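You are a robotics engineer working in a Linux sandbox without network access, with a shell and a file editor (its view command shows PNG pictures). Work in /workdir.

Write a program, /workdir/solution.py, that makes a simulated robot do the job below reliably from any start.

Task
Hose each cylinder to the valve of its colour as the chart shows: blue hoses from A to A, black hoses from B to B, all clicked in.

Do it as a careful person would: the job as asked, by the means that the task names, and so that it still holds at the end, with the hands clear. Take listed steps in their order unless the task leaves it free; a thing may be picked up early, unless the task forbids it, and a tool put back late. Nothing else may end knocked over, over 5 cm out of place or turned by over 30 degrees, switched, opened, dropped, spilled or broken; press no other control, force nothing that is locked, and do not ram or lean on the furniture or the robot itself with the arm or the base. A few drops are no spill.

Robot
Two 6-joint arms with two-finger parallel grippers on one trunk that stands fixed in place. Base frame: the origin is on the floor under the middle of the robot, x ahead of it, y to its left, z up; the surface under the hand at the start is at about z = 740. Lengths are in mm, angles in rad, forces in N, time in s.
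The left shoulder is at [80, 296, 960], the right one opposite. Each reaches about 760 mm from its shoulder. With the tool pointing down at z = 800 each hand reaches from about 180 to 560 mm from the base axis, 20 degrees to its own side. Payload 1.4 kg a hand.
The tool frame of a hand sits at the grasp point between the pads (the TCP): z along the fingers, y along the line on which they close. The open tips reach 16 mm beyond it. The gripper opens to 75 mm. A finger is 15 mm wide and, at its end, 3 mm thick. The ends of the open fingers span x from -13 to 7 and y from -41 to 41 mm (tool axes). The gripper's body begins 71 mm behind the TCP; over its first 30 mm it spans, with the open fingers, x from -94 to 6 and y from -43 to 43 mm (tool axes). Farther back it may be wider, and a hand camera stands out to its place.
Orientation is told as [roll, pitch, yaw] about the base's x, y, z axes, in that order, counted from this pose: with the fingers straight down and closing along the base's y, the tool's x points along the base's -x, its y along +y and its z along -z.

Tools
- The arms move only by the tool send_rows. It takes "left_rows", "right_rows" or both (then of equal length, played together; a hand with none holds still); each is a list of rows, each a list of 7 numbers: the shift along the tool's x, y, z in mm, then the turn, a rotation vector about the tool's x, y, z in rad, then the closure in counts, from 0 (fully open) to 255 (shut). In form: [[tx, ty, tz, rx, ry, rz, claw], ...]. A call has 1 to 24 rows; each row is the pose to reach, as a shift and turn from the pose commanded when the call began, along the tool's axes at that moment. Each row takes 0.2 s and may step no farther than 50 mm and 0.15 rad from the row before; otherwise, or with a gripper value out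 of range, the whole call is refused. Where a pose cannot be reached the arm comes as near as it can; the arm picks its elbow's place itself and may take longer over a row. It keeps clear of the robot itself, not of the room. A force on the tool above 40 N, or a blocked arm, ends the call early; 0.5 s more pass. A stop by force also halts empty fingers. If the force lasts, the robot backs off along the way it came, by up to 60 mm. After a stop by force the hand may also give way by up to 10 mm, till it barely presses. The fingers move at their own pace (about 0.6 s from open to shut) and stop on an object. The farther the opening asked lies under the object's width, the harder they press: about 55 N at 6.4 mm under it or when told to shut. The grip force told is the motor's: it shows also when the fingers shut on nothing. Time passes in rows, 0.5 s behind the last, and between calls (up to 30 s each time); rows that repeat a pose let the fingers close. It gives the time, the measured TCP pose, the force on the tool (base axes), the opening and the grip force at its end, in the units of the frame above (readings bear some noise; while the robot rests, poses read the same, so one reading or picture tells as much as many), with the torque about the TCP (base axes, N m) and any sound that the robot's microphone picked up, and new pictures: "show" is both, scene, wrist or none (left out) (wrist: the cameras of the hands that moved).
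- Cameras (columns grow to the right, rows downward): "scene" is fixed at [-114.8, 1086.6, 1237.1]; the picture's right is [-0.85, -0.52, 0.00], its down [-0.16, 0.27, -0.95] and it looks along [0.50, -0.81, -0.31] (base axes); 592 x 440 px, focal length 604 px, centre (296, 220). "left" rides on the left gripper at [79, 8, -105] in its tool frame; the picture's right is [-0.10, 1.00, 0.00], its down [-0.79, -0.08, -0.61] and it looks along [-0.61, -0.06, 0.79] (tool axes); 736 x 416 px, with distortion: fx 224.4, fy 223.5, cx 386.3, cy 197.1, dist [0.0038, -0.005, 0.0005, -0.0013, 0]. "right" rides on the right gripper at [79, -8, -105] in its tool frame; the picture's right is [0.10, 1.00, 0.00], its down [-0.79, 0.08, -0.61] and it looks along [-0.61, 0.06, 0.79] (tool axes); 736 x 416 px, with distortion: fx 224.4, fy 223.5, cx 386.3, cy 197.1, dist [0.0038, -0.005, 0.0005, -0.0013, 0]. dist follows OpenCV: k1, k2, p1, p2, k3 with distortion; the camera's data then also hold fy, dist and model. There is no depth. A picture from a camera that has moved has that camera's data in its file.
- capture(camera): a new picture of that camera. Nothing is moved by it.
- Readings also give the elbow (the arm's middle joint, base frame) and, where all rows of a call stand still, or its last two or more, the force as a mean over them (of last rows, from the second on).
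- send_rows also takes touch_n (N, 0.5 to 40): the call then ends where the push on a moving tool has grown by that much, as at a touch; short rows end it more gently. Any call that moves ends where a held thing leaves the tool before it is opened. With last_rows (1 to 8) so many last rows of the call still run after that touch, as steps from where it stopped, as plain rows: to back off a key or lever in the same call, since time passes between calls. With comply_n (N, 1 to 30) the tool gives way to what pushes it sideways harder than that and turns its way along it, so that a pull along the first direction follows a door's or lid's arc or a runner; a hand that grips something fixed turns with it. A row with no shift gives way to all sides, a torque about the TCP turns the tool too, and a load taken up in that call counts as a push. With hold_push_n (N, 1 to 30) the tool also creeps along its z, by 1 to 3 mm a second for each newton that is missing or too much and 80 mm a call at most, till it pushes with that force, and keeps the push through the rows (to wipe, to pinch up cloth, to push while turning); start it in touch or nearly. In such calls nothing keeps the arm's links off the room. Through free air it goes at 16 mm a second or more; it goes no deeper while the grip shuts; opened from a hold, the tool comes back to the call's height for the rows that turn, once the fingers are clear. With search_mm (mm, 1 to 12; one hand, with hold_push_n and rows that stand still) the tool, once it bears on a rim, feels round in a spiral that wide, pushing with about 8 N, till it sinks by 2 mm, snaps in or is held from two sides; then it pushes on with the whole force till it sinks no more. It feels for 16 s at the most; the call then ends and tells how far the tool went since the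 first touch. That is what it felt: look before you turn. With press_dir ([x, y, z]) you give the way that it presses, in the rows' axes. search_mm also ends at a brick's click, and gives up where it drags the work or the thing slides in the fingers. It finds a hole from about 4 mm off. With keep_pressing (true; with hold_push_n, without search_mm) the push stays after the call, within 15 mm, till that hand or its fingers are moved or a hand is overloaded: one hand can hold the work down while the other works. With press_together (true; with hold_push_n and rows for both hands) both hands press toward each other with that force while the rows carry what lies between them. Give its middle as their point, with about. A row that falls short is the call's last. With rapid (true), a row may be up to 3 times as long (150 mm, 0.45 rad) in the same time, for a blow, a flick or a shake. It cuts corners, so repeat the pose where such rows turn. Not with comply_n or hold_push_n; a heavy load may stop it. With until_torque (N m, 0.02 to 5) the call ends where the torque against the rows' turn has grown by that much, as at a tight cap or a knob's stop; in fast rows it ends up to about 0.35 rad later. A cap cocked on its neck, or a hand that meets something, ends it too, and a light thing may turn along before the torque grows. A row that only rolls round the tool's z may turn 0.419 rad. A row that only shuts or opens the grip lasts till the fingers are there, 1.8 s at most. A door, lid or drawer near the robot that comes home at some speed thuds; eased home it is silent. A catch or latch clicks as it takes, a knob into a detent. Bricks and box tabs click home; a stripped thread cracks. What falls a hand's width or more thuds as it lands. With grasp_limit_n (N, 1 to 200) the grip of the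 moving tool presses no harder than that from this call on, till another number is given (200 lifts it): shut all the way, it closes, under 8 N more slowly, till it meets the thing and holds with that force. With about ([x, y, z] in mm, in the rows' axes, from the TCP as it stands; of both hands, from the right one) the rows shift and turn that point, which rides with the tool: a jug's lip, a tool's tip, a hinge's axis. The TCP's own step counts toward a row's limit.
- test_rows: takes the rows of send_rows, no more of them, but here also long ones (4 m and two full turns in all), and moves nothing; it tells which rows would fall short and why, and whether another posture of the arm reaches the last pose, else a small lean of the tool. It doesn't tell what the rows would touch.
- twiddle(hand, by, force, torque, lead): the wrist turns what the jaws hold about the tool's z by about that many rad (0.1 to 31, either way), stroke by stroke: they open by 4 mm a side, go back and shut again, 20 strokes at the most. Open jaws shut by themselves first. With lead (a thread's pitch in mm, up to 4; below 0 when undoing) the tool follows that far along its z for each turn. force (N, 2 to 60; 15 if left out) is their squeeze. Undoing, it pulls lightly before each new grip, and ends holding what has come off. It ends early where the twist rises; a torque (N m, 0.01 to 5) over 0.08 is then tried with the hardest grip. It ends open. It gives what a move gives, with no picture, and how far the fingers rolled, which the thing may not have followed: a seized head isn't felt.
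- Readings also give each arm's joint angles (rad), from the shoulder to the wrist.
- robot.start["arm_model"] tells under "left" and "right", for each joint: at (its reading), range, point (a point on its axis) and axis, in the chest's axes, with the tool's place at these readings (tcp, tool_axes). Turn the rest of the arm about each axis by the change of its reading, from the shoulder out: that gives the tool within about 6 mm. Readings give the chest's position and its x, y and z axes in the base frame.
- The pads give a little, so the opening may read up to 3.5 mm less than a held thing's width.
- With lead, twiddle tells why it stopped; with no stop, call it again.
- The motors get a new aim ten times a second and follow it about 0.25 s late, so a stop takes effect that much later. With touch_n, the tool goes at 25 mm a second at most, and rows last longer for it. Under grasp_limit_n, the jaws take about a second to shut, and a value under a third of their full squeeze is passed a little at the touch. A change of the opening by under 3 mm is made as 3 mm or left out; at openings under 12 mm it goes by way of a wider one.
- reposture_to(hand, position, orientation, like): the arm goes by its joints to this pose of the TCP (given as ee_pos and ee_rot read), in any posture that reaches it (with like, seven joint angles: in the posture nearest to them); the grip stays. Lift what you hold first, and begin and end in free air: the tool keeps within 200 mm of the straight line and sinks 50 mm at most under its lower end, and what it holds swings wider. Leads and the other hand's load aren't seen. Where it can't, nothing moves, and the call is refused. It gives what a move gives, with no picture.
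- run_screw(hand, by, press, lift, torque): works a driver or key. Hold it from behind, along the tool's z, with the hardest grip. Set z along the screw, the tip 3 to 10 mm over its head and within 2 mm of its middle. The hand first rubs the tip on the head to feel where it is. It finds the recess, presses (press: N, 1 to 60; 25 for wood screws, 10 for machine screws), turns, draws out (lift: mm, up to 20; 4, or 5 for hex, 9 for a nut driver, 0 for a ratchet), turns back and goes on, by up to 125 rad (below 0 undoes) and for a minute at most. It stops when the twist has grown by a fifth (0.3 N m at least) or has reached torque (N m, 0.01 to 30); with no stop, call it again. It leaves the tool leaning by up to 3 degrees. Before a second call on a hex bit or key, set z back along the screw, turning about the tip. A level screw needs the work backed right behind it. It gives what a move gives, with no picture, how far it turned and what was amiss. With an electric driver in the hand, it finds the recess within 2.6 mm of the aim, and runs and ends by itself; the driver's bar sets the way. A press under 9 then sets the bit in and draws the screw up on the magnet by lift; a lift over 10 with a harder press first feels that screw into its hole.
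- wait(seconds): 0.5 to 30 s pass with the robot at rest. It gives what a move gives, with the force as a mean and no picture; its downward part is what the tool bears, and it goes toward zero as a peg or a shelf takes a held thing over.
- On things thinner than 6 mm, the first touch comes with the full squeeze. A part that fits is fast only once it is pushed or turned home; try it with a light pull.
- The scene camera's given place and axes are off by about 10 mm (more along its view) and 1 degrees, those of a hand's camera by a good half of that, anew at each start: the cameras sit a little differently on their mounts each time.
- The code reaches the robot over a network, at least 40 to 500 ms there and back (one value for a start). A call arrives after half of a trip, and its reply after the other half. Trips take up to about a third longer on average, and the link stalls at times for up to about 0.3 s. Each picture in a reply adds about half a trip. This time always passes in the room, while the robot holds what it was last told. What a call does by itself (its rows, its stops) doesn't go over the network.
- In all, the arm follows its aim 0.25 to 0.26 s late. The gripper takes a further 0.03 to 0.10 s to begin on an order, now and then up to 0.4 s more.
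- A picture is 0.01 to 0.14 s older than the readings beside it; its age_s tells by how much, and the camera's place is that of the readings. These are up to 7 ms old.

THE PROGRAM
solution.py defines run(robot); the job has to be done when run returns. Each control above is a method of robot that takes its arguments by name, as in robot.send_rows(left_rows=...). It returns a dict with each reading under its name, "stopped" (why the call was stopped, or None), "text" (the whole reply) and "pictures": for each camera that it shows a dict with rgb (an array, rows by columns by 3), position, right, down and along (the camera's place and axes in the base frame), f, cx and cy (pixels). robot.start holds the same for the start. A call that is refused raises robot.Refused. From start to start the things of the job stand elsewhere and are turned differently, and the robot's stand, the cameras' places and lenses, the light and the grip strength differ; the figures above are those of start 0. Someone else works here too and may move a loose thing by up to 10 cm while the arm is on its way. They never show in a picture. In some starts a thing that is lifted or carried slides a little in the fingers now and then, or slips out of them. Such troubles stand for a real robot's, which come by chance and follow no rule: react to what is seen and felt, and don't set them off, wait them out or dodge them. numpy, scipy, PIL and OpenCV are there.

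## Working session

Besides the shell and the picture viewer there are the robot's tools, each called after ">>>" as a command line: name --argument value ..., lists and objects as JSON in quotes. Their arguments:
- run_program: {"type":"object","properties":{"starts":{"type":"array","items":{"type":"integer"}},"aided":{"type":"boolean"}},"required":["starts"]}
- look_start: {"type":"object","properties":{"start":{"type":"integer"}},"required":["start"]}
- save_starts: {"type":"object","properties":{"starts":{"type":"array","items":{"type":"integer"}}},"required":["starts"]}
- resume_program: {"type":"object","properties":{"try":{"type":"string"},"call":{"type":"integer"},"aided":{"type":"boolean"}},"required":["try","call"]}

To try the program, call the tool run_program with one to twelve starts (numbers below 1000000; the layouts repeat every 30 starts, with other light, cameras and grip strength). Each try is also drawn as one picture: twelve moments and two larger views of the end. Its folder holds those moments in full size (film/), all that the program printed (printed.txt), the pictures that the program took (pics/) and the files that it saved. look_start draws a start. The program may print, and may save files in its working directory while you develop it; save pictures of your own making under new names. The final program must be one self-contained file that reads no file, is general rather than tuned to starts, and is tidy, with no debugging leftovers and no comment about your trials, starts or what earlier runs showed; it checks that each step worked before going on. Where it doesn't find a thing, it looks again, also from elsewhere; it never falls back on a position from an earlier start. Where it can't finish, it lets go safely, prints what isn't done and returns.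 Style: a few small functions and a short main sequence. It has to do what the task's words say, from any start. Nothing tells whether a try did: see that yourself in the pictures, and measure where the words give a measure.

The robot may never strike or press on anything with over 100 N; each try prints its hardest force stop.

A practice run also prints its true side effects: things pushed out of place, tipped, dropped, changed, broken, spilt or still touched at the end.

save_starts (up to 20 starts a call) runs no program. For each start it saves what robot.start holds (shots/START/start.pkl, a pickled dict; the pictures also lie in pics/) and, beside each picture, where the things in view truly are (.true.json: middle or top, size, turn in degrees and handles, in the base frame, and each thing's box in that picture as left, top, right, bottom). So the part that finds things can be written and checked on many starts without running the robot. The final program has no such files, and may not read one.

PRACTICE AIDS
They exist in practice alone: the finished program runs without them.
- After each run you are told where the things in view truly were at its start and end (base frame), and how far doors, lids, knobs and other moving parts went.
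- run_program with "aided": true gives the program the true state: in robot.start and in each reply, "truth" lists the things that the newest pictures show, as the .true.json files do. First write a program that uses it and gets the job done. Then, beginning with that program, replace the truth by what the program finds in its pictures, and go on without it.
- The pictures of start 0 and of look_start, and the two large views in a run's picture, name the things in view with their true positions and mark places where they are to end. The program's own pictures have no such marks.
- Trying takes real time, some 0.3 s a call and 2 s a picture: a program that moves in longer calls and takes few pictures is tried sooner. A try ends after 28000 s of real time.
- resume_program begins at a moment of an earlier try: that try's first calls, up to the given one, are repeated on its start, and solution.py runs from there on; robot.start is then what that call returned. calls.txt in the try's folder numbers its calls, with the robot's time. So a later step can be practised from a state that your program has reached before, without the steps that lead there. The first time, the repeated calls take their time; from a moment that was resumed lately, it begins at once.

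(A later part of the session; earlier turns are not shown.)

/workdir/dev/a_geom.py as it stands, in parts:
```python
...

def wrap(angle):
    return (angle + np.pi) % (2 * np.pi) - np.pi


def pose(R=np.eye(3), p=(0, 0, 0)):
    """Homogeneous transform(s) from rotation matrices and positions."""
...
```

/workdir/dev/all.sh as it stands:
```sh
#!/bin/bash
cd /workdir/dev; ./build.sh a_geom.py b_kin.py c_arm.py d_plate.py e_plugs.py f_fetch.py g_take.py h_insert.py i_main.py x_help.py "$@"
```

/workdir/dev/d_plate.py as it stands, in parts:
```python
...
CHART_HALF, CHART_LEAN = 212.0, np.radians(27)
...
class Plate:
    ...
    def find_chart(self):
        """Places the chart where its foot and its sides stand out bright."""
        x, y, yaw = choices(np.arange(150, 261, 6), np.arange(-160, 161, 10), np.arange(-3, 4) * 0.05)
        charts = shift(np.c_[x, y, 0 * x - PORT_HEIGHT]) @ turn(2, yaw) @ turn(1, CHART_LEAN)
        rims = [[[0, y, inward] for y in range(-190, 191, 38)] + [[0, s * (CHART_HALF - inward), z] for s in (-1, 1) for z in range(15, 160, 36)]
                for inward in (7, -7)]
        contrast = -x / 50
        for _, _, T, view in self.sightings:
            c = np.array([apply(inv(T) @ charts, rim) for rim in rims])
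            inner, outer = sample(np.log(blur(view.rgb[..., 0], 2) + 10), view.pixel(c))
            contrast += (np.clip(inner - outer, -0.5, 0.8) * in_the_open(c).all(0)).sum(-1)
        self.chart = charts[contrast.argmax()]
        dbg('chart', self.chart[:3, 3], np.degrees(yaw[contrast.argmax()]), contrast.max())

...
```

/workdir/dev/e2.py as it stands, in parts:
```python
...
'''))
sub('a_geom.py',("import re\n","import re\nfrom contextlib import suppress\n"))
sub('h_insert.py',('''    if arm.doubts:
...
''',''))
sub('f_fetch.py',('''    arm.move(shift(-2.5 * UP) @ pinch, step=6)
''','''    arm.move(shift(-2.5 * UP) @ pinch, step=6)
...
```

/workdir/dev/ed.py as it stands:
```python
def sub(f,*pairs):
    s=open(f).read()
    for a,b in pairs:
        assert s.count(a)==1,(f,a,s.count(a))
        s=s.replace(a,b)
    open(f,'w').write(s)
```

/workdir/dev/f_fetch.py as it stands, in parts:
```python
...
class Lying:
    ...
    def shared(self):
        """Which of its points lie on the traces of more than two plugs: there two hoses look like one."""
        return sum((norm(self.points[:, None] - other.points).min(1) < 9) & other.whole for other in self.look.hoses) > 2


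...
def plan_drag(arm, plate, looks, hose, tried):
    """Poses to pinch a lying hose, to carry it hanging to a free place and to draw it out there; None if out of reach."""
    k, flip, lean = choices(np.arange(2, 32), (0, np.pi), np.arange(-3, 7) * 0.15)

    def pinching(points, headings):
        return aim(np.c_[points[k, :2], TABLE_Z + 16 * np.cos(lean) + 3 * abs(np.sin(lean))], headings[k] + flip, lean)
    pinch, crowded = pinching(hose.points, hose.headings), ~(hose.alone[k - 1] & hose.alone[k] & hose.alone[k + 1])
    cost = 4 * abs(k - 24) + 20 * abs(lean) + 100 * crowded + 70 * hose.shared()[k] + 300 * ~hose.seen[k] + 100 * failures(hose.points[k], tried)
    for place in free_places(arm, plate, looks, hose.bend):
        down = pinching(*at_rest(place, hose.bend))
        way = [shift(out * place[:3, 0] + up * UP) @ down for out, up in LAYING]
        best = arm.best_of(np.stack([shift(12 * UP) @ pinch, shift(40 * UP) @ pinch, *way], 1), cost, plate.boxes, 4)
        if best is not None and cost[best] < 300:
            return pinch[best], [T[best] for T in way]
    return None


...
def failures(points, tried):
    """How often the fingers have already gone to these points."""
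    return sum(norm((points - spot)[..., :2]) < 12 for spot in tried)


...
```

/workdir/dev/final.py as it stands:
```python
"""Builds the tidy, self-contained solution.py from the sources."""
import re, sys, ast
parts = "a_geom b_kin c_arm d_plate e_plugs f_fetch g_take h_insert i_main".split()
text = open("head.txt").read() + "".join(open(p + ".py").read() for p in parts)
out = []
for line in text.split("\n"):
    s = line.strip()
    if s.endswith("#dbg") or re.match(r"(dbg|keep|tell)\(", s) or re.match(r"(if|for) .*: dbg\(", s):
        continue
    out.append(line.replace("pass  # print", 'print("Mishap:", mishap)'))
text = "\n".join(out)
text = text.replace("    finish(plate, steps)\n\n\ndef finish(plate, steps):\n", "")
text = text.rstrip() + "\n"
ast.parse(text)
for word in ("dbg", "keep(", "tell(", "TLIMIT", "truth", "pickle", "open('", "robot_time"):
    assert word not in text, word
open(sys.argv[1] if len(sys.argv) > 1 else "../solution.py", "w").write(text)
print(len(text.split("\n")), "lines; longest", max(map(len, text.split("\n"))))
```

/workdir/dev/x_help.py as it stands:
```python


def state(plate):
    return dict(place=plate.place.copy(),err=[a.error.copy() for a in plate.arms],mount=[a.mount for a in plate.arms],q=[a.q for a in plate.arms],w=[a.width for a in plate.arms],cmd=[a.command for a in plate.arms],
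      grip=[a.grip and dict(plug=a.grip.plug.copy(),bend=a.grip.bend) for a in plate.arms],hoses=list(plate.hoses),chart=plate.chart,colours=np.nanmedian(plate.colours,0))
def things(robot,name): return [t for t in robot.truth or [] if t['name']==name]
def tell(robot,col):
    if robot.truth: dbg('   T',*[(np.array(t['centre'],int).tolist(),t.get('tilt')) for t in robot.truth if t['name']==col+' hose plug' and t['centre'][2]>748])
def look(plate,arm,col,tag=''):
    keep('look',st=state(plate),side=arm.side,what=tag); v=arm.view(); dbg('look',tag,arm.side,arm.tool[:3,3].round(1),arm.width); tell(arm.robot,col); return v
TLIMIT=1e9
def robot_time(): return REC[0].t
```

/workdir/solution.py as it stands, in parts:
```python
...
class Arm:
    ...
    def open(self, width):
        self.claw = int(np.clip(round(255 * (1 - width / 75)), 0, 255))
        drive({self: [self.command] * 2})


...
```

```bash
cd /workdir/dev; python3 - <<'EOF'
from ed import sub
sub('a_geom.py', ('''def wrap(angle):
    return (angle + np.pi) % (2 * np.pi) - np.pi


''',''))
open('x_help.py','a').write("def wrap(angle): return (angle + np.pi) % (2 * np.pi) - np.pi\n")
sub('d_plate.py', ('''        rims = [[[0, y, inward] for y in range(-190, 191, 38)] + [[0, s * (CHART_HALF - inward), z] for s in (-1, 1) for z in range(15, 160, 36)]
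                for inward in (7, -7)]''','''        rims = [[[0, y, inward] for y in range(-190, 191, 38)]
                + [[0, s * (CHART_HALF - inward), z] for s in (-1, 1) for z in range(15, 160, 36)] for inward in (7, -7)]'''))
sub('f_fetch.py', ('''    cost = 4 * abs(k - 24) + 20 * abs(lean) + 100 * crowded + 70 * hose.shared()[k] + 300 * ~hose.seen[k] + 100 * failures(hose.points[k], tried)
''','''    cost = 4 * abs(k - 24) + 20 * abs(lean) + 100 * crowded + 70 * hose.shared()[k] + 300 * ~hose.seen[k]
    cost += 100 * failures(hose.points[k], tried)
'''))
EOF
python3 final.py; python3 lint.py ../solution.py; cp ../solution.py /workdir/dev/final_058.txt; cp -r /workdir/dev /workdir/dev_bak_058
```

```text
1461 lines; longest 137
undefined set()
unused {'__init__', 'run', '_'}
attrs unused set()
[]
triple blank 0
```

>>> run_program --starts '[300,301,302,303,304,305,306,307,308,309,310,311]' --aided false

```text
start 300: the program ran to its end; ended at 1277 s after 910 calls; force stops 0; side effects: none; picture: runs/058_start300/film.png
truly, at the start (base frame, mm): blue air hose middle [412.0, 381.0, 744.0]; blue hose plug middle [353.0, 297.0, 746.0], turned -20.0 degrees; blue hose plug middle [390.0, 288.0, 746.0], turned -32.0 degrees; blue air hose middle [528.0, 399.0, 746.0]; blue hose plug middle [483.0, 310.0, 746.0], turned -12.0 degrees; blue hose plug middle [505.0, 306.0, 747.0], turned -29.0 degrees; blue air hose middle [591.0, 402.0, 746.0]; blue hose plug middle [567.0, 303.0, 747.0], turned 3.0 degrees; blue hose plug middle [623.0, 305.0, 746.0], turned 0.0 degrees; black air hose middle [315.0, -250.0, 744.0]; black hose plug middle [337.0, -149.0, 746.0], turned -30.0 degrees; black hose plug middle [391.0, -180.0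, 746.0], turned -30.0 degrees; black air hose middle [482.0, -346.0, 744.0]; black hose plug middle [468.0, -244.0, 746.0], turned -9.0 degrees; black hose plug middle [529.0, -254.0, 746.0], turned -9.0 degrees; black air hose middle [655.0, -297.0, 744.0]
truly, at the end (base frame, mm): blue air hose middle [527.0, 76.0, 880.0]; blue hose plug middle [556.0, 144.0, 787.0], turned -153.0 degrees; blue hose plug middle [500.0, 6.0, 788.0], turned 173.0 degrees; blue air hose middle [473.0, 74.0, 880.0]; blue hose plug middle [500.0, 144.0, 788.0], turned -143.0 degrees; blue hose plug middle [444.0, 5.0, 787.0], turned 158.0 degrees; blue air hose middle [500.0, 69.0, 875.0]; blue hose plug middle [444.0, 144.0, 788.0], turned -174.0 degrees; blue hose plug middle [556.0, 5.0, 788.0], turned -161.0 degrees; black air hose middle [478.0, 3.0, 873.0]; black hose plug middle [444.0, -90.0, 787.0], turned 179.0 degrees; black hose plug middle [500.0, 92.0, 787.0], turned -176.0 degrees; black air hose middle [509.0, 14.0, 871.0]; black hose plug middle [556.0, 92.0, 788.0], turned -166.0 degrees; black hose plug middle [500.0, -89.0, 788.0], turned -177.0 degrees; black air hose middle [496.0, -5.0, 872.0]

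start 301: the program ran to its end; ended at 1303 s after 906 calls; force stops 1, the hardest at 40 N; side effects: none; picture: runs/058_start301/film.png
truly, at the start (base frame, mm): blue air hose middle [343.0, 220.0, 750.0]; blue hose plug middle [282.0, 140.0, 746.0], turned -20.0 degrees; blue hose plug middle [340.0, 119.0, 747.0], turned -20.0 degrees; blue air hose middle [340.0, 312.0, 744.0]; blue hose plug middle [338.0, 209.0, 746.0], turned 17.0 degrees; blue hose plug middle [398.0, 227.0, 746.0], turned 17.0 degrees; blue air hose middle [576.0, 342.0, 744.0]; blue hose plug middle [550.0, 242.0, 746.0], turned 3.0 degrees; blue hose plug middle [612.0, 246.0, 746.0], turned 3.0 degrees; black air hose middle [249.0, -225.0, 744.0]; black hose plug middle [287.0, -129.0, 746.0], turned -39.0 degrees; black hose plug middle [335.0, -168.0, 746.0], turned -39.0 degrees; black air hose middle [412.0, -395.0, 744.0]; black hose plug middle [405.0, -292.0, 746.0], turned -14.0 degrees; black hose plug middle [465.0, -306.0, 746.0], turned -14.0 degrees; black air hose middle [520.0, -432.0, 744.0]
truly, at the end (base frame, mm): blue air hose middle [440.0, 27.0, 878.0]; blue hose plug middle [504.0, -44.0, 788.0], turned 173.0 degrees; blue hose plug middle [394.0, 94.0, 789.0], turned 173.0 degrees; blue air hose middle [419.0, 28.0, 879.0]; blue hose plug middle [450.0, 94.0, 787.0], turned -144.0 degrees; blue hose plug middle [394.0, -45.0, 788.0], turned 129.0 degrees; blue air hose middle [474.0, 30.0, 879.0]; blue hose plug middle [506.0, 94.0, 788.0], turned -153.0 degrees; blue hose plug middle [450.0, -44.0, 787.0], turned 152.0 degrees; black air hose middle [447.0, -48.0, 872.0]; black hose plug middle [395.0, 42.0, 788.0], turned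 -126.0 degrees; black hose plug middle [506.0, -140.0, 787.0], turned 170.0 degrees; black air hose middle [475.0, -44.0, 873.0]; black hose plug middle [450.0, -139.0, 788.0], turned 170.0 degrees; black hose plug middle [506.0, 42.0, 788.0], turned 169.0 degrees; black air hose middle [423.0, -48.0, 873.0]

start 302: the program ran to its end; ended at 1231 s after 875 calls; force stops 2, the hardest at 40 N; side effects: none; picture: runs/058_start302/film.png
truly, at the start (base frame, mm): blue air hose middle [237.0, 303.0, 744.0]; blue hose plug middle [238.0, 200.0, 746.0], turned 18.0 degrees; blue hose plug middle [297.0, 218.0, 746.0], turned 18.0 degrees; blue air hose middle [401.0, 349.0, 744.0]; blue hose plug middle [366.0, 252.0, 746.0], turned -3.0 degrees; blue hose plug middle [428.0, 249.0, 746.0], turned -3.0 degrees; blue air hose middle [547.0, 327.0, 744.0]; blue hose plug middle [520.0, 227.0, 746.0], turned 2.0 degrees; blue hose plug middle [582.0, 230.0, 746.0], turned 2.0 degrees; black air hose middle [238.0, -300.0, 744.0]; black hose plug middle [237.0, -196.0, 746.0], turned -17.0 degrees; black hose plug middle [296.0, -214.0, 747.0], turned -17.0 degrees; black air hose middle [345.0, -395.0, 744.0]; black hose plug middle [294.0, -306.0, 746.0], turned 13.0 degrees; black hose plug middle [354.0, -292.0, 746.0], turned 13.0 degrees; black air hose middle [473.0, -432.0, 744.0]
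truly, at the end (base frame, mm): blue air hose middle [401.0, 23.0, 878.0]; blue hose plug middle [456.0, -44.0, 788.0], turned 168.0 degrees; blue hose plug middle [345.0, 95.0, 788.0], turned 177.0 degrees; blue air hose middle [425.0, 27.0, 879.0]; blue hose plug middle [456.0, 94.0, 787.0], turned -154.0 degrees; blue hose plug middle [400.0, -45.0, 787.0], turned 136.0 degrees; blue air hose middle [370.0, 27.0, 880.0]; blue hose plug middle [400.0, 94.0, 788.0], turned -145.0 degrees; blue hose plug middle [344.0, -44.0, 788.0], turned 142.0 degrees; black air hose middle [381.0, -53.0, 872.0]; black hose plug middle [344.0, -140.0, 787.0], turned 178.0 degrees; black hose plug middle [400.0, 42.0, 788.0], turned -170.0 degrees; black air hose middle [427.0, -44.0, 872.0]; black hose plug middle [400.0, -139.0, 788.0], turned 173.0 degrees; black hose plug middle [456.0, 42.0, 787.0], turned -173.0 degrees; black air hose middle [402.0, -47.0, 873.0]

start 303: the program ran to its end; ended at 1212 s after 926 calls; force stops 1, the hardest at 40 N; side effects: none; picture: runs/058_start303/film.png
truly, at the start (base frame, mm): blue air hose middle [322.0, 179.0, 744.0]; blue hose plug middle [257.0, 100.0, 746.0], turned -24.0 degrees; blue hose plug middle [314.0, 75.0, 746.0], turned -24.0 degrees; blue air hose middle [473.0, 321.0, 744.0]; blue hose plug middle [408.0, 245.0, 746.0], turned -27.0 degrees; blue hose plug middle [463.0, 216.0, 746.0], turned -27.0 degrees; blue air hose middle [563.0, 377.0, 744.0]; blue hose plug middle [504.0, 292.0, 746.0], turned -17.0 degrees; blue hose plug middle [563.0, 273.0, 746.0], turned -17.0 degrees; black air hose middle [308.0, -332.0, 744.0]; black hose plug middle [267.0, -238.0, 746.0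], turned 6.0 degrees; black hose plug middle [328.0, -231.0, 746.0], turned 6.0 degrees; black air hose middle [461.0, -418.0, 744.0]; black hose plug middle [423.0, -322.0, 746.0], turned 4.0 degrees; black hose plug middle [485.0, -317.0, 746.0], turned 4.0 degrees; black air hose middle [614.0, -383.0, 744.0]
truly, at the end (base frame, mm): blue air hose middle [477.0, 26.0, 880.0]; blue hose plug middle [506.0, 94.0, 787.0], turned -153.0 degrees; blue hose plug middle [450.0, -45.0, 787.0], turned 163.0 degrees; blue air hose middle [452.0, 23.0, 874.0]; blue hose plug middle [394.0, 94.0, 788.0], turned -177.0 degrees; blue hose plug middle [506.0, -45.0, 787.0], turned -159.0 degrees; blue air hose middle [431.0, 21.0, 880.0]; blue hose plug middle [450.0, 94.0, 787.0], turned -143.0 degrees; blue hose plug middle [394.0, -45.0, 787.0], turned 154.0 degrees; black air hose middle [470.0, -47.0, 872.0]; black hose plug middle [450.0, -139.0, 788.0], turned 172.0 degrees; black hose plug middle [506.0, 42.0, 788.0], turned 173.0 degrees; black air hose middle [422.0, -48.0, 873.0]; black hose plug middle [394.0, -140.0, 787.0], turned 177.0 degrees; black hose plug middle [450.0, 42.0, 788.0], turned 179.0 degrees; black air hose middle [458.0, -41.0, 871.0]
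Mishap: the fingers missed the lying plug

start 304: the program ran to its end; ended at 1096 s after 857 calls; force stops 0; side effects: none; picture: runs/058_start304/film.png
truly, at the start (base frame, mm): blue air hose middle [319.0, 260.0, 744.0]; blue hose plug middle [277.0, 166.0, 746.0], turned -6.0 degrees; blue hose plug middle [338.0, 159.0, 746.0], turned -7.0 degrees; blue air hose middle [453.0, 351.0, 744.0]; blue hose plug middle [405.0, 261.0, 746.0], turned -11.0 degrees; blue hose plug middle [466.0, 249.0, 746.0], turned -11.0 degrees; blue air hose middle [590.0, 399.0, 744.0]; blue hose plug middle [576.0, 297.0, 746.0], turned 10.0 degrees; blue hose plug middle [637.0, 307.0, 746.0], turned 10.0 degrees; black air hose middle [374.0, -311.0, 744.0]; black hose plug middle [374.0, -208.0, 746.0], turned -18.0 degrees; black hose plug middle [433.0, -227.0, 746.0], turned -18.0 degrees; black air hose middle [513.0, -315.0, 744.0]; black hose plug middle [473.0, -220.0, 746.0], turned 5.0 degrees; black hose plug middle [535.0, -215.0, 746.0], turned 5.0 degrees; black air hose middle [725.0, -294.0, 744.0]
truly, at the end (base frame, mm): blue air hose middle [513.0, 72.0, 876.0]; blue hose plug middle [556.0, 144.0, 787.0], turned -153.0 degrees; blue hose plug middle [500.0, 5.0, 787.0], turned 161.0 degrees; blue air hose middle [507.0, 75.0, 875.0]; blue hose plug middle [445.0, 144.0, 788.0], turned -176.0 degrees; blue hose plug middle [556.0, 6.0, 788.0], turned -157.0 degrees; blue air hose middle [469.0, 78.0, 880.0]; blue hose plug middle [500.0, 144.0, 788.0], turned -145.0 degrees; blue hose plug middle [444.0, 5.0, 788.0], turned 155.0 degrees; black air hose middle [525.0, 4.0, 874.0]; black hose plug middle [500.0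, -89.0, 787.0], turned 176.0 degrees; black hose plug middle [556.0, 92.0, 788.0], turned 169.0 degrees; black air hose middle [474.0, 5.0, 872.0]; black hose plug middle [444.0, -89.0, 788.0], turned 177.0 degrees; black hose plug middle [500.0, 92.0, 787.0], turned -178.0 degrees; black air hose middle [495.0, -5.0, 871.0]
Mishap: the fingers missed the hose

start 305: the program ran to its end; ended at 1755 s after 1128 calls; force stops 0; side effects: none; picture: runs/058_start305/film.png
truly, at the start (base frame, mm): blue air hose middle [432.0, 421.0, 744.0]; blue hose plug middle [353.0, 361.0, 746.0], turned -33.0 degrees; blue hose plug middle [396.0, 322.0, 747.0], turned -36.0 degrees; blue air hose middle [462.0, 412.0, 749.0]; blue hose plug middle [467.0, 313.0, 747.0], turned 21.0 degrees; blue hose plug middle [512.0, 322.0, 747.0], turned 13.0 degrees; blue air hose middle [575.0, 440.0, 744.0]; blue hose plug middle [573.0, 337.0, 746.0], turned 16.0 degrees; blue hose plug middle [632.0, 354.0, 746.0], turned 16.0 degrees; black air hose middle [366.0, -295.0, 744.0]; black hose plug middle [367.0, -192.0, 746.0], turned -19.0 degrees; black hose plug middle [434.0, -214.0, 746.0], turned -22.0 degrees; black air hose middle [431.0, -258.0, 746.0]; black hose plug middle [407.0, -159.0, 747.0], turned -6.0 degrees; black hose plug middle [469.0, -161.0, 747.0], turned -5.0 degrees; black air hose middle [675.0, -245.0, 744.0]
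truly, at the end (base frame, mm): blue air hose middle [482.0, 122.0, 880.0]; blue hose plug middle [501.0, 194.0, 788.0], turned -142.0 degrees; blue hose plug middle [445.0, 55.0, 788.0], turned 155.0 degrees; blue air hose middle [502.0, 127.0, 875.0]; blue hose plug middle [444.0, 194.0, 788.0], turned -174.0 degrees; blue hose plug middle [555.0, 56.0, 788.0], turned -157.0 degrees; blue air hose middle [509.0, 121.0, 876.0]; blue hose plug middle [556.0, 194.0, 788.0], turned -154.0 degrees; blue hose plug middle [500.0, 55.0, 787.0], turned 172.0 degrees; black air hose middle [495.0, 41.0, 871.0]; black hose plug middle [445.0, 142.0, 788.0], turned 20.0 degrees; black hose plug middle [556.0, -39.0, 788.0], turned -12.0 degrees; black air hose middle [520.0, 55.0, 873.0]; black hose plug middle [500.0, -39.0, 788.0], turned 178.0 degrees; black hose plug middle [556.0, 142.0, 788.0], turned 172.0 degrees; black air hose middle [475.0, 53.0, 872.0]
Mishap: a plug did not go into its port

start 306: the program ran to its end; ended at 2433 s after 1476 calls; force stops 0; side effects: none; picture: runs/058_start306/film.png
truly, at the start (base frame, mm): blue air hose middle [325.0, 363.0, 744.0]; blue hose plug middle [288.0, 267.0, 746.0], turned -3.0 degrees; blue hose plug middle [350.0, 263.0, 746.0], turned -3.0 degrees; blue air hose middle [434.0, 410.0, 744.0]; blue hose plug middle [393.0, 315.0, 746.0], turned -6.0 degrees; blue hose plug middle [455.0, 308.0, 746.0], turned -6.0 degrees; blue air hose middle [497.0, 352.0, 744.0]; blue hose plug middle [479.0, 245.0, 746.0], turned 20.0 degrees; blue hose plug middle [537.0, 267.0, 746.0], turned 20.0 degrees; black air hose middle [313.0, -319.0, 744.0]; black hose plug middle [302.0,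 -217.0, 746.0], turned -12.0 degrees; black hose plug middle [363.0, -229.0, 746.0], turned -12.0 degrees; black air hose middle [418.0, -335.0, 744.0]; black hose plug middle [401.0, -233.0, 746.0], turned -8.0 degrees; black hose plug middle [462.0, -242.0, 746.0], turned -8.0 degrees; black air hose middle [612.0, -355.0, 744.0]
truly, at the end (base frame, mm): blue air hose middle [469.0, 76.0, 874.0]; blue hose plug middle [506.0, 144.0, 788.0], turned -154.0 degrees; blue hose plug middle [450.0, 5.0, 787.0], turned 153.0 degrees; blue air hose middle [456.0, 78.0, 876.0]; blue hose plug middle [395.0, 144.0, 788.0], turned -177.0 degrees; blue hose plug middle [506.0, 6.0, 788.0], turned -174.0 degrees; blue air hose middle [204.0, 188.0, 754.0]; blue hose plug middle [228.0, 239.0, 748.0], turned 164.0 degrees; blue hose plug middle [243.0, 276.0, 749.0], turned 175.0 degrees; black air hose middle [474.0, 5.0, 874.0]; black hose plug middle [450.0, -89.0, 787.0], turned 173.0 degrees; black hose plug middle [506.0, 92.0, 788.0], turned 165.0 degrees; black air hose middle [428.0, 4.0, 871.0]; black hose plug middle [394.0, -89.0, 788.0], turned 178.0 degrees; black hose plug middle [450.0, 93.0, 787.0], turned -178.0 degrees; black air hose middle [448.0, -2.0, 872.0]
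Mishap: the free plug was not seen standing
Mishap: the free plug was not seen standing
Mishap: the free plug was not seen standing
Mishap: the free plug was not seen standing
Mishap: a plug did not go into its port
Mishap: the free plug was not seen standing
Mishap: the free plug was not seen standing
Mishap: the fingers missed the free plug
Mishap: the fingers missed the lying plug
Mishap: the fingers missed the hose
Mishap: the fingers missed the lying plug
Mishap: the free plug was not seen standing
Mishap: the free plug was not seen standing
Mishap: the free plug was not seen standing
Mishap: the fingers missed the hose
Mishap: the free plug was not seen standing
Mishap: the free plug was not seen standing
Not done: the blue hose of the middle valve

start 307: the program ran to its end; ended at 2427 s after 1560 calls; force stops 0; side effects: none; picture: runs/058_start307/film.png
truly, at the start (base frame, mm): blue air hose middle [241.0, 350.0, 744.0]; blue hose plug middle [239.0, 247.0, 746.0], turned 17.0 degrees; blue hose plug middle [299.0, 265.0, 746.0], turned 17.0 degrees; blue air hose middle [419.0, 368.0, 744.0]; blue hose plug middle [375.0, 275.0, 746.0], turned -7.0 degrees; blue hose plug middle [437.0, 267.0, 746.0], turned -7.0 degrees; blue air hose middle [546.0, 250.0, 744.0]; blue hose plug middle [554.0, 148.0, 746.0], turned 22.0 degrees; blue hose plug middle [612.0, 171.0, 746.0], turned 22.0 degrees; black air hose middle [229.0, -262.0, 744.0]; black hose plug middle [203.0, -162.0, 746.0], turned -3.0 degrees; black hose plug middle [265.0, -165.0, 746.0], turned -3.0 degrees; black air hose middle [434.0, -414.0, 746.0]; black hose plug middle [378.0, -325.0, 747.0], turned 18.0 degrees; black hose plug middle [422.0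, -319.0, 747.0], turned 26.0 degrees; black air hose middle [457.0, -353.0, 750.0]
truly, at the end (base frame, mm): blue air hose middle [402.0, 24.0, 876.0]; blue hose plug middle [345.0, 94.0, 788.0], turned -175.0 degrees; blue hose plug middle [455.0, -45.0, 788.0], turned 179.0 degrees; blue air hose middle [408.0, 25.0, 874.0]; blue hose plug middle [456.0, 94.0, 788.0], turned -152.0 degrees; blue hose plug middle [400.0, -45.0, 787.0], turned 149.0 degrees; blue air hose middle [383.0, 24.0, 880.0]; blue hose plug middle [401.0, 94.0, 788.0], turned -141.0 degrees; blue hose plug middle [344.0, -44.0, 788.0], turned 143.0 degrees; black air hose middle [406.0, -38.0, 871.0]; black hose plug middle [456.0, 42.0, 790.0], turned -154.0 degrees; black hose plug middle [400.0, -139.0, 788.0], turned -176.0 degrees; black air hose middle [267.0, 155.0, 745.0]; black hose plug middle [287.0, 47.0, 749.0], turned 177.0 degrees; black hose plug middle [226.0, 70.0, 746.0], turned 175.0 degrees; black air hose middle [246.0, -370.0, 748.0]
Mishap: a plug did not go into its port
Mishap: the fingers missed the free plug
Mishap: the fingers missed the free plug
Mishap: the fingers missed the free plug
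Mishap: the fingers missed the free plug
Mishap: the free plug was not seen standing
Mishap: the free plug was not seen standing
Mishap: the fingers missed the hose
Mishap: the free plug is out of reach
Mishap: the free plug is out of reach
Mishap: the free plug is out of reach
Mishap: the free plug is out of reach
Mishap: the free plug is out of reach
Mishap: the free plug is out of reach
Mishap: the fingers missed the free plug
Mishap: the fingers missed the free plug
Mishap: a plug did not go into its port
Not done: the black hose of the middle valve
Not done: the black hose of the near valve

start 308: the program ran to its end; ended at 1396 s after 911 calls; force stops 0; side effects: none; picture: runs/058_start308/film.png
truly, at the start (base frame, mm): blue air hose middle [349.0, 483.0, 744.0]; blue hose plug middle [334.0, 381.0, 746.0], turned 9.0 degrees; blue hose plug middle [395.0, 391.0, 746.0], turned 9.0 degrees; blue air hose middle [365.0, 388.0, 747.0]; blue hose plug middle [336.0, 289.0, 746.0], turned 6.0 degrees; blue hose plug middle [398.0, 295.0, 746.0], turned 5.0 degrees; blue air hose middle [623.0, 399.0, 744.0]; blue hose plug middle [561.0, 317.0, 746.0], turned -19.0 degrees; blue hose plug middle [620.0, 296.0, 746.0], turned -19.0 degrees; black air hose middle [244.0, -184.0, 744.0]; black hose plug middle [229.0, -81.0, 746.0], turned -10.0 degrees; black hose plug middle [291.0, -92.0, 746.0], turned -9.0 degrees; black air hose middle [404.0, -313.0, 744.0]; black hose plug middle [361.0, -219.0, 746.0], turned 7.0 degrees; black hose plug middle [423.0, -211.0, 746.0], turned 7.0 degrees; black air hose middle [497.0, -273.0, 744.0]
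truly, at the end (base frame, mm): blue air hose middle [407.0, 123.0, 874.0]; blue hose plug middle [345.0, 194.0, 788.0], turned -172.0 degrees; blue hose plug middle [456.0, 55.0, 788.0], turned 174.0 degrees; blue air hose middle [409.0, 129.0, 856.0]; blue hose plug middle [400.0, 55.0, 787.0], turned 143.0 degrees; blue hose plug middle [456.0, 194.0, 788.0], turned -153.0 degrees; blue air hose middle [370.0, 127.0, 880.0]; blue hose plug middle [400.0, 194.0, 788.0], turned -144.0 degrees; blue hose plug middle [344.0, 55.0, 787.0], turned 145.0 degrees; black air hose middle [422.0, 52.0, 873.0]; black hose plug middle [400.0, -39.0, 788.0], turned 170.0 degrees; black hose plug middle [456.0, 142.0, 788.0], turned 173.0 degrees; black air hose middle [374.0, 55.0, 870.0]; black hose plug middle [344.0, -39.0, 788.0], turned 178.0 degrees; black hose plug middle [400.0, 142.0, 787.0], turned -163.0 degrees; black air hose middle [408.0, 58.0, 872.0]

start 309: the program ran to its end; ended at 1133 s after 848 calls; force stops 1, the hardest at 40 N; side effects: none; picture: runs/058_start309/film.png
truly, at the start (base frame, mm): blue air hose middle [323.0, 293.0, 744.0]; blue hose plug middle [280.0, 200.0, 746.0], turned -7.0 degrees; blue hose plug middle [342.0, 192.0, 746.0], turned -7.0 degrees; blue air hose middle [495.0, 290.0, 744.0]; blue hose plug middle [467.0, 191.0, 746.0], turned 1.0 degrees; blue hose plug middle [529.0, 192.0, 746.0], turned 1.0 degrees; blue air hose middle [619.0, 297.0, 744.0]; blue hose plug middle [609.0, 195.0, 746.0], turned 12.0 degrees; blue hose plug middle [670.0, 207.0, 746.0], turned 12.0 degrees; black air hose middle [390.0, -435.0, 744.0]; black hose plug middle [363.0, -335.0, 746.0], turned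 -3.0 degrees; black hose plug middle [425.0, -338.0, 746.0], turned -3.0 degrees; black air hose middle [469.0, -355.0, 744.0]; black hose plug middle [439.0, -256.0, 746.0], turned 0.0 degrees; black hose plug middle [501.0, -257.0, 746.0], turned 0.0 degrees; black air hose middle [632.0, -377.0, 744.0]
truly, at the end (base frame, mm): blue air hose middle [515.0, 23.0, 875.0]; blue hose plug middle [556.0, 94.0, 787.0], turned -153.0 degrees; blue hose plug middle [500.0, -45.0, 787.0], turned 167.0 degrees; blue air hose middle [501.0, 27.0, 874.0]; blue hose plug middle [445.0, 94.0, 788.0], turned -177.0 degrees; blue hose plug middle [555.0, -45.0, 788.0], turned 178.0 degrees; blue air hose middle [481.0, 23.0, 880.0]; blue hose plug middle [501.0, 94.0, 788.0], turned -146.0 degrees; blue hose plug middle [444.0, -45.0, 787.0], turned 134.0 degrees; black air hose middle [517.0, -48.0, 872.0]; black hose plug middle [500.0, -139.0, 788.0], turned 173.0 degrees; black hose plug middle [556.0, 42.0, 788.0], turned 172.0 degrees; black air hose middle [471.0, -48.0, 873.0]; black hose plug middle [444.0, -140.0, 787.0], turned 177.0 degrees; black hose plug middle [500.0, 42.0, 788.0], turned 172.0 degrees; black air hose middle [502.0, -43.0, 872.0]

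start 310: the program ran to its end; ended at 1558 s after 1034 calls; force stops 0; side effects: none; picture: runs/058_start310/film.png
truly, at the start (base frame, mm): blue air hose middle [322.0, 320.0, 744.0]; blue hose plug middle [266.0, 234.0, 746.0], turned -15.0 degrees; blue hose plug middle [325.0, 217.0, 746.0], turned -15.0 degrees; blue air hose middle [419.0, 368.0, 744.0]; blue hose plug middle [365.0, 281.0, 746.0], turned -14.0 degrees; blue hose plug middle [425.0, 265.0, 746.0], turned -14.0 degrees; blue air hose middle [586.0, 302.0, 744.0]; blue hose plug middle [510.0, 232.0, 746.0], turned -30.0 degrees; blue hose plug middle [563.0, 201.0, 746.0], turned -30.0 degrees; black air hose middle [226.0, -376.0, 744.0]; black hose plug middle [247.0, -275.0, 746.0], turned -29.0 degrees; black hose plug middle [301.0, -306.0, 746.0], turned -29.0 degrees; black air hose middle [358.0, -360.0, 744.0]; black hose plug middle [377.0, -258.0, 746.0], turned -28.0 degrees; black hose plug middle [431.0, -287.0, 746.0], turned -28.0 degrees; black air hose middle [479.0, -379.0, 744.0]
truly, at the end (base frame, mm): blue air hose middle [431.0, 24.0, 880.0]; blue hose plug middle [456.0, 94.0, 788.0], turned -152.0 degrees; blue hose plug middle [400.0, -45.0, 787.0], turned 150.0 degrees; blue air hose middle [400.0, 21.0, 879.0]; blue hose plug middle [456.0, -44.0, 788.0], turned 162.0 degrees; blue hose plug middle [345.0, 95.0, 788.0], turned 176.0 degrees; blue air hose middle [372.0, 26.0, 880.0]; blue hose plug middle [400.0, 94.0, 788.0], turned -146.0 degrees; blue hose plug middle [344.0, -44.0, 788.0], turned 145.0 degrees; black air hose middle [405.0, -46.0, 872.0]; black hose plug middle [456.0, -139.0, 788.0], turned 167.0 degrees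; black hose plug middle [345.0, 42.0, 788.0], turned -118.0 degrees; black air hose middle [431.0, -45.0, 872.0]; black hose plug middle [400.0, -139.0, 788.0], turned 175.0 degrees; black hose plug middle [456.0, 42.0, 788.0], turned 177.0 degrees; black air hose middle [372.0, -51.0, 875.0]
Mishap: a plug did not go into its port

start 311: the program ran to its end; ended at 1601 s after 1097 calls; force stops 0; side effects: none; picture: runs/058_start311/film.png
truly, at the start (base frame, mm): blue air hose middle [327.0, 316.0, 745.0]; blue hose plug middle [247.0, 258.0, 746.0], turned -37.0 degrees; blue hose plug middle [280.0, 226.0, 746.0], turned -44.0 degrees; blue air hose middle [372.0, 308.0, 745.0]; blue hose plug middle [354.0, 209.0, 747.0], turned 8.0 degrees; blue hose plug middle [413.0, 212.0, 746.0], turned 8.0 degrees; blue air hose middle [561.0, 287.0, 744.0]; blue hose plug middle [502.0, 203.0, 746.0], turned -17.0 degrees; blue hose plug middle [561.0, 184.0, 746.0], turned -17.0 degrees; black air hose middle [237.0, -344.0, 744.0]; black hose plug middle [203.0, -245.0, 746.0], turned 2.0 degrees; black hose plug middle [265.0, -246.0, 746.0], turned 2.0 degrees; black air hose middle [290.0, -329.0, 750.0]; black hose plug middle [372.0, -277.0, 748.0], turned 134.0 degrees; black hose plug middle [378.0, -299.0, 747.0], turned 97.0 degrees; black air hose middle [507.0, -396.0, 744.0]
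truly, at the end (base frame, mm): blue air hose middle [407.0, 32.0, 875.0]; blue hose plug middle [456.0, -44.0, 788.0], turned -9.0 degrees; blue hose plug middle [346.0, 95.0, 788.0], turned 8.0 degrees; blue air hose middle [380.0, 28.0, 879.0]; blue hose plug middle [400.0, 94.0, 788.0], turned -144.0 degrees; blue hose plug middle [345.0, -44.0, 788.0], turned 140.0 degrees; blue air hose middle [414.0, 25.0, 875.0]; blue hose plug middle [456.0, 94.0, 787.0], turned -153.0 degrees; blue hose plug middle [400.0, -45.0, 787.0], turned 146.0 degrees; black air hose middle [373.0, -51.0, 873.0]; black hose plug middle [344.0, -139.0, 788.0], turned 176.0 degrees; black hose plug middle [400.0, 42.0, 788.0], turned -174.0 degrees; black air hose middle [394.0, -48.0, 872.0]; black hose plug middle [344.0, 42.0, 788.0], turned 23.0 degrees; black hose plug middle [456.0, -139.0, 788.0], turned -12.0 degrees; black air hose middle [412.0, -46.0, 870.0]
Mishap: a plug did not go into its port
```

```bash
cd /workdir/runs/058_start306; cat printed.txt | head -30; ls film; ls pics | grep png | tr '\n' ' ' | cut -c1-3000; cat /workdir/dev/t25.py
```

```text
Mishap: the free plug was not seen standing
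Mishap: the free plug was not seen standing
Mishap: the free plug was not seen standing
Mishap: the free plug was not seen standing
Mishap: a plug did not go into its port
Mishap: the free plug was not seen standing
Mishap: the free plug was not seen standing
Mishap: the fingers missed the free plug
Mishap: the fingers missed the lying plug
Mishap: the fingers missed the hose
Mishap: the fingers missed the lying plug
Mishap: the free plug was not seen standing
Mishap: the free plug was not seen standing
Mishap: the free plug was not seen standing
Mishap: the fingers missed the hose
Mishap: the free plug was not seen standing
Mishap: the free plug was not seen standing
Not done: the blue hose of the middle valve
00_0s.png
01_53s.png
02_144s.png
03_227s.png
04_357s.png
05_545s.png
06_828s.png
07_1022s.png
08_1261s.png
09_1552s.png
10_2124s.png
11_2433s.png
000_left.png 000_right.png 000_scene.png 005_left.png 008_left.png 010_left.png 013_left.png 015_left.png 018_left.png 022_left.png 024_left.png 027_left.png 029_left.png 033_right.png 036_right.png 038_right.png 041_right.png 043_right.png 046_right.png 048_right.png 051_right.png 053_right.png 059_right.png 065_right.png 082_left.png 085_left.png 087_left.png 098_left.png 099_right.png 102_left.png 1045_right.png 1047_right.png 1049_right.png 1059_right.png 105_left.png 1061_right.png 1063_right.png 1072_right.png 1074_right.png 1076_right.png 108_left.png 1101_left.png 1103_left.png 1105_left.png 110_left.png 1124_left.png 1126_left.png 1128_left.png 112_left.png 1130_left.png 1132_left.png 1134_left.png 1136_left.png 1138_left.png 1143_right.png 1145_right.png 1147_right.png 1149_right.png 114_left.png 1151_right.png 1153_right.png 1155_right.png 1157_right.png 1161_left.png 1163_left.png 1165_left.png 1169_left.png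 116_left.png 1179_left.png 1181_left.png 1183_left.png 1185_left.png 1187_left.png 1189_left.png 118_left.png 1191_left.png 1193_left.png 1197_right.png 1199_right.png 1201_right.png 1203_right.png 1206_right.png 1208_right.png 1210_right.png 1212_right.png 1216_left.png 1218_left.png 1220_left.png 1231_left.png 1233_left.png 1235_left.png 1237_left.png 1239_left.png 123_right.png 1241_left.png 1243_left.png 1245_left.png 1249_right.png 1251_right.png 1253_right.png 1255_right.png 1257_right.png 1259_right.png 1261_right.png 1263_right.png 1267_left.png 1269_left.png 126_right.png 1272_left.png 1289_left.png 1291_left.png 1293_left.png 1295_left.png 1297_left.png 1299_left.png 129_right.png 1301_left.png 1303_left.png 1307_right.png 1309_right.png 1311_right.png 1313_right.png 1315_right.png 1317_right.png 1319_right.png 131_right.png 1321_right.png 1325_left.png 1327_left.png 1329_left.png 1333_left.png 133_right.png 1345_left.png 1347_left.png 1349_left.png 1351_left.png 1353_left.png 1355_left.png 1357_left.png 1359_left.png 135_right.png 1363_right.png 1365_right.png 1367_right.png 1369_right.png 1371_right.png 1373_right.png 1375_right.png 1377_right.png 137_right.png 1381_left.png 1383_left.png 1385_left.png 1389_left.png 139_right.png 1406_right.png 1408_right.png 1410_right.png 1419_right.png 1421_right.png 1423_right.png 1432_right.png 1434_right.png 1436_right.png 1447_left.png 1449_left.png 1451_left.png 1468_left.png 1470_left.png 1472_left.png 1495_left.png 1497_left.png 1499_left.png 1503_left.png 1517_right.png 1519_right.png 1521_right.png 1530_right.png 1532_right.png 1534_right.png 1544_left.png 1547_right.png 192_left.png 197_left.png 215_right.png 217_right.png 219_right.png 230_left.png 231_right.png 234_right.png 238_right.png 240_right.png 242_right.png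 244_right.png 246_right.png 248_right.png 250_right.png 252_right.png 257_left.png 260_left.png 262_left.png 264_left.png 266_left.png 268_left.png 270_left.png 326_right.png 329_right.png 333_right.png 348_left.png 351_left.png 353_left.png 362_left.png 363_
from view import *
import os
if os.path.exists("/workdir/v/m.png"): os.remove("/workdir/v/m.png")
ims=[]
for a in sys.argv[2:]:
    s,ns=a.split(':')
    S={r['n']:(c,p,r) for c,p,r in shots(sys.argv[1]+'_start'+s)}
    for n in map(int,ns.split(',')):
        n=max(k for k in S if k<=n); c,p,r=S[n]; im=bgr(p); cv2.putText(im,'%s:%d %s'%(s,n,c),(5,15),0,0.5,(0,255,255),1); ims.append(im)
        print(s,n,[(np.array(t['centre'],int).tolist(),t.get('tilt')) for t in r.get('truth',[]) if 'plug' in t['name'] and (abs(t['centre'][1])<150 or t['centre'][2]>750)])
mont(ims,'/workdir/v/m.png',2)
```

View /workdir/runs/058_start306/film.png

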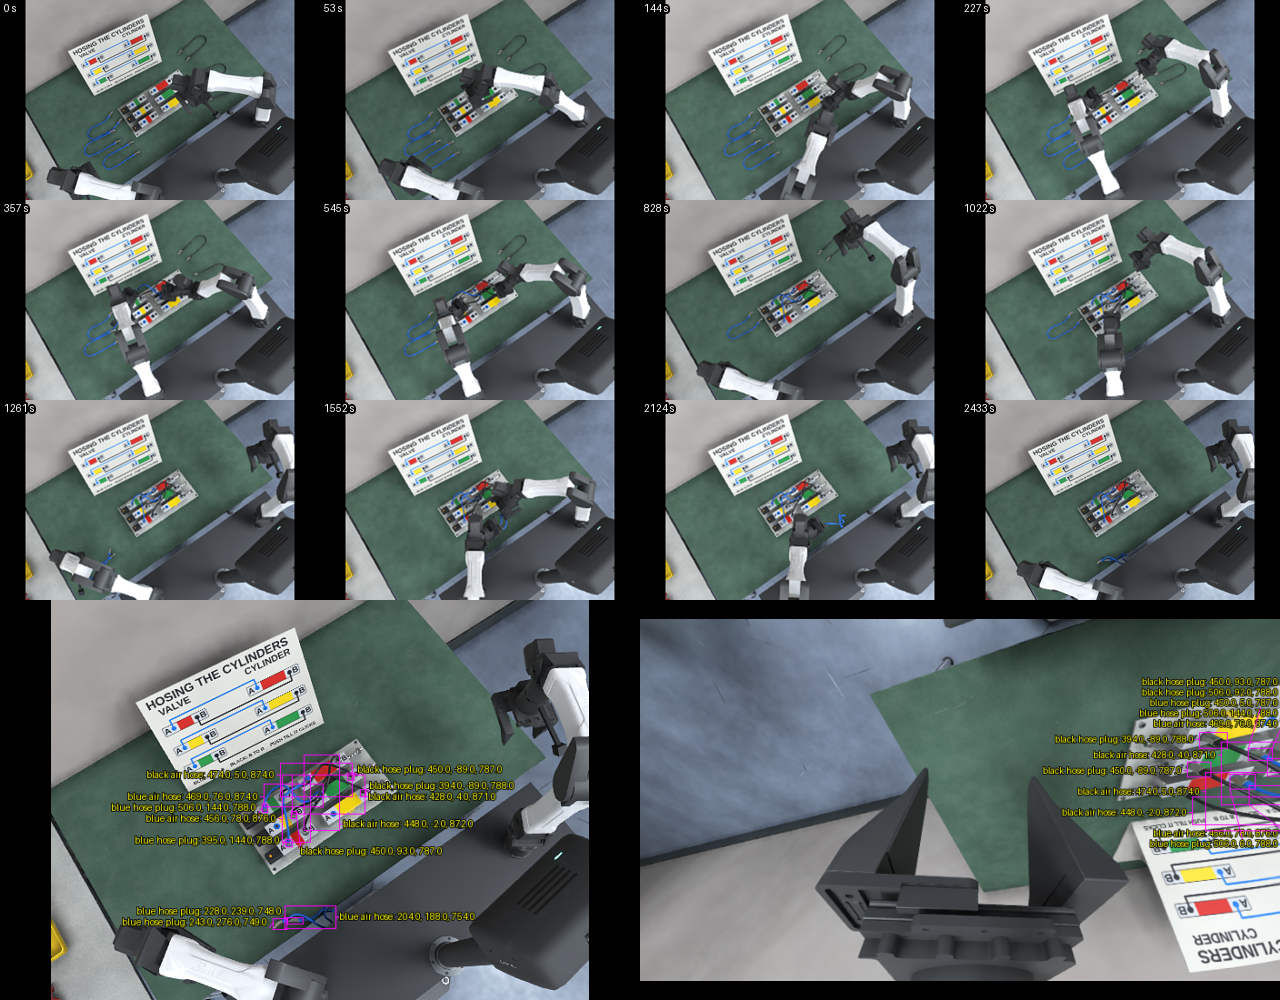

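```bash
cd /workdir/dev; cat > m.py <<'EOF'
import sys, glob, os, cv2, numpy as np
# m.py RUN start:n,n ... montage of the program's own pictures
ims=[]
for a in sys.argv[2:]:
    s,ns=a.split(':'); d=f'/workdir/runs/{sys.argv[1]}_start{s}/pics'
    S={int(os.path.basename(f).split('_')[0]):f for f in glob.glob(d+'/*.png')}
    for n in map(int,ns.split(',')):
        n=max(k for k in S if k<=n); im=cv2.imread(S[n]); im=cv2.resize(im,(736,416)); cv2.putText(im,'%s:%s'%(s,os.path.basename(S[n])),(5,15),0,0.5,(0,255,255),1); ims.append(im)
c=2 if len(ims)<=6 else 3
while len(ims)%c: ims.append(0*ims[0])
M=np.vstack([np.hstack(ims[i:i+c]) for i in range(0,len(ims),c)])
if c==3: M=cv2.resize(M,None,fx=0.75,fy=0.75,interpolation=cv2.INTER_AREA)
cv2.imwrite('/workdir/v/m.png',M)
EOF
for s in 306 307; do ls ../runs/058_start$s/pics | grep png | sed 's/.png//;s/_left/l/;s/_right/r/' | sort -n | awk '{n=$1+0; if(n>760 || "'$s'"==307 && n>600) printf "%s ",$1}'; echo; echo; done
```

```text
770l 774l 789r 791r 793r 802r 805r 807r 816r 818r 820r 831l 834l 836l 857l 859l 861l 881l 885l 899r 901r 903r 912r 914r 916r 925l 926r 929r 931r 934r 936r 938r 940r 942r 945r 947r 951l 953l 956l 958l 960l 962l 964l 966l 981r 983r 985r 988r 1045r 1047r 1049r 1059r 1061r 1063r 1072r 1074r 1076r 1101l 1103l 1105l 1124l 1126l 1128l 1130l 1132l 1134l 1136l 1138l 1143r 1145r 1147r 1149r 1151r 1153r 1155r 1157r 1161l 1163l 1165l 1169l 1179l 1181l 1183l 1185l 1187l 1189l 1191l 1193l 1197r 1199r 1201r 1203r 1206r 1208r 1210r 1212r 1216l 1218l 1220l 1231l 1233l 1235l 1237l 1239l 1241l 1243l 1245l 1249r 1251r 1253r 1255r 1257r 1259r 1261r 1263r 1267l 1269l 1272l 1289l 1291l 1293l 1295l 1297l 1299l 1301l 1303l 1307r 1309r 1311r 1313r 1315r 1317r 1319r 1321r 1325l 1327l 1329l 1333l 1345l 1347l 1349l 1351l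 1353l 1355l 1357l 1359l 1363r 1365r 1367r 1369r 1371r 1373r 1375r 1377r 1381l 1383l 1385l 1389l 1406r 1408r 1410r 1419r 1421r 1423r 1432r 1434r 1436r 1447l 1449l 1451l 1468l 1470l 1472l 1495l 1497l 1499l 1503l 1517r 1519r 1521r 1530r 1532r 1534r 1544l 1547r 

601l 603l 605l 659r 661r 663r 681r 685r 702l 705l 707l 715l 716r 719l 721l 724l 726l 728l 730l 732l 734l 738r 741r 743r 745r 747r 750r 752r 767l 770l 772l 774l 776l 778l 780l 782l 784l 786l 791l 794l 796l 798l 800l 863l 865l 867l 887l 889l 891l 911l 913l 915l 934r 939r 956l 958l 960l 978l 980l 982l 992l 994l 996l 1008r 1010r 1012r 1025r 1027r 1029r 1046r 1051r 1069l 1071l 1073l 1083l 1086l 1088l 1098l 1100l 1102l 1113r 1115r 1117r 1136r 1138r 1140r 1144r 1159l 1161l 1163l 1174l 1176l 1178l 1188l 1190l 1192l 1203r 1205r 1207r 1227r 1231r 1245l 1247l 1249l 1271l 1273l 1275l 1297l 1299l 1301l 1321l 1325l 1339r 1341r 1343r 1351l 1352r 1355r 1358r 1360r 1362r 1364r 1366r 1368r 1370r 1372r 1374r 1376r 1378r 1382l 1384l 1386l 1388l 1392l 1394l 1396l 1398l 1400l 1402l 1404l 1406l 1421r 1423r 1425r 1428r 1430r 1432r 1434r 1436r 1438r 1440r 1444r 1447r 1501r 1503r 1505r 1515l 1516r 1519r 1522r 1524r 1526r 1528r 1530r 1532r 1534r 1536r 1538r 1540r 1542r 1544r 1546r 1550l 1552l 1554l 1556l 1559l 1561l 1563l 1565l 1567l 1569l 1571l 1573l 1630l 1633r 
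```

```bash
cd /workdir/dev; python3 m.py 058 306:770,774,789,791,793,802,805,807,816,820,831,836
```

```text
(no output)
```

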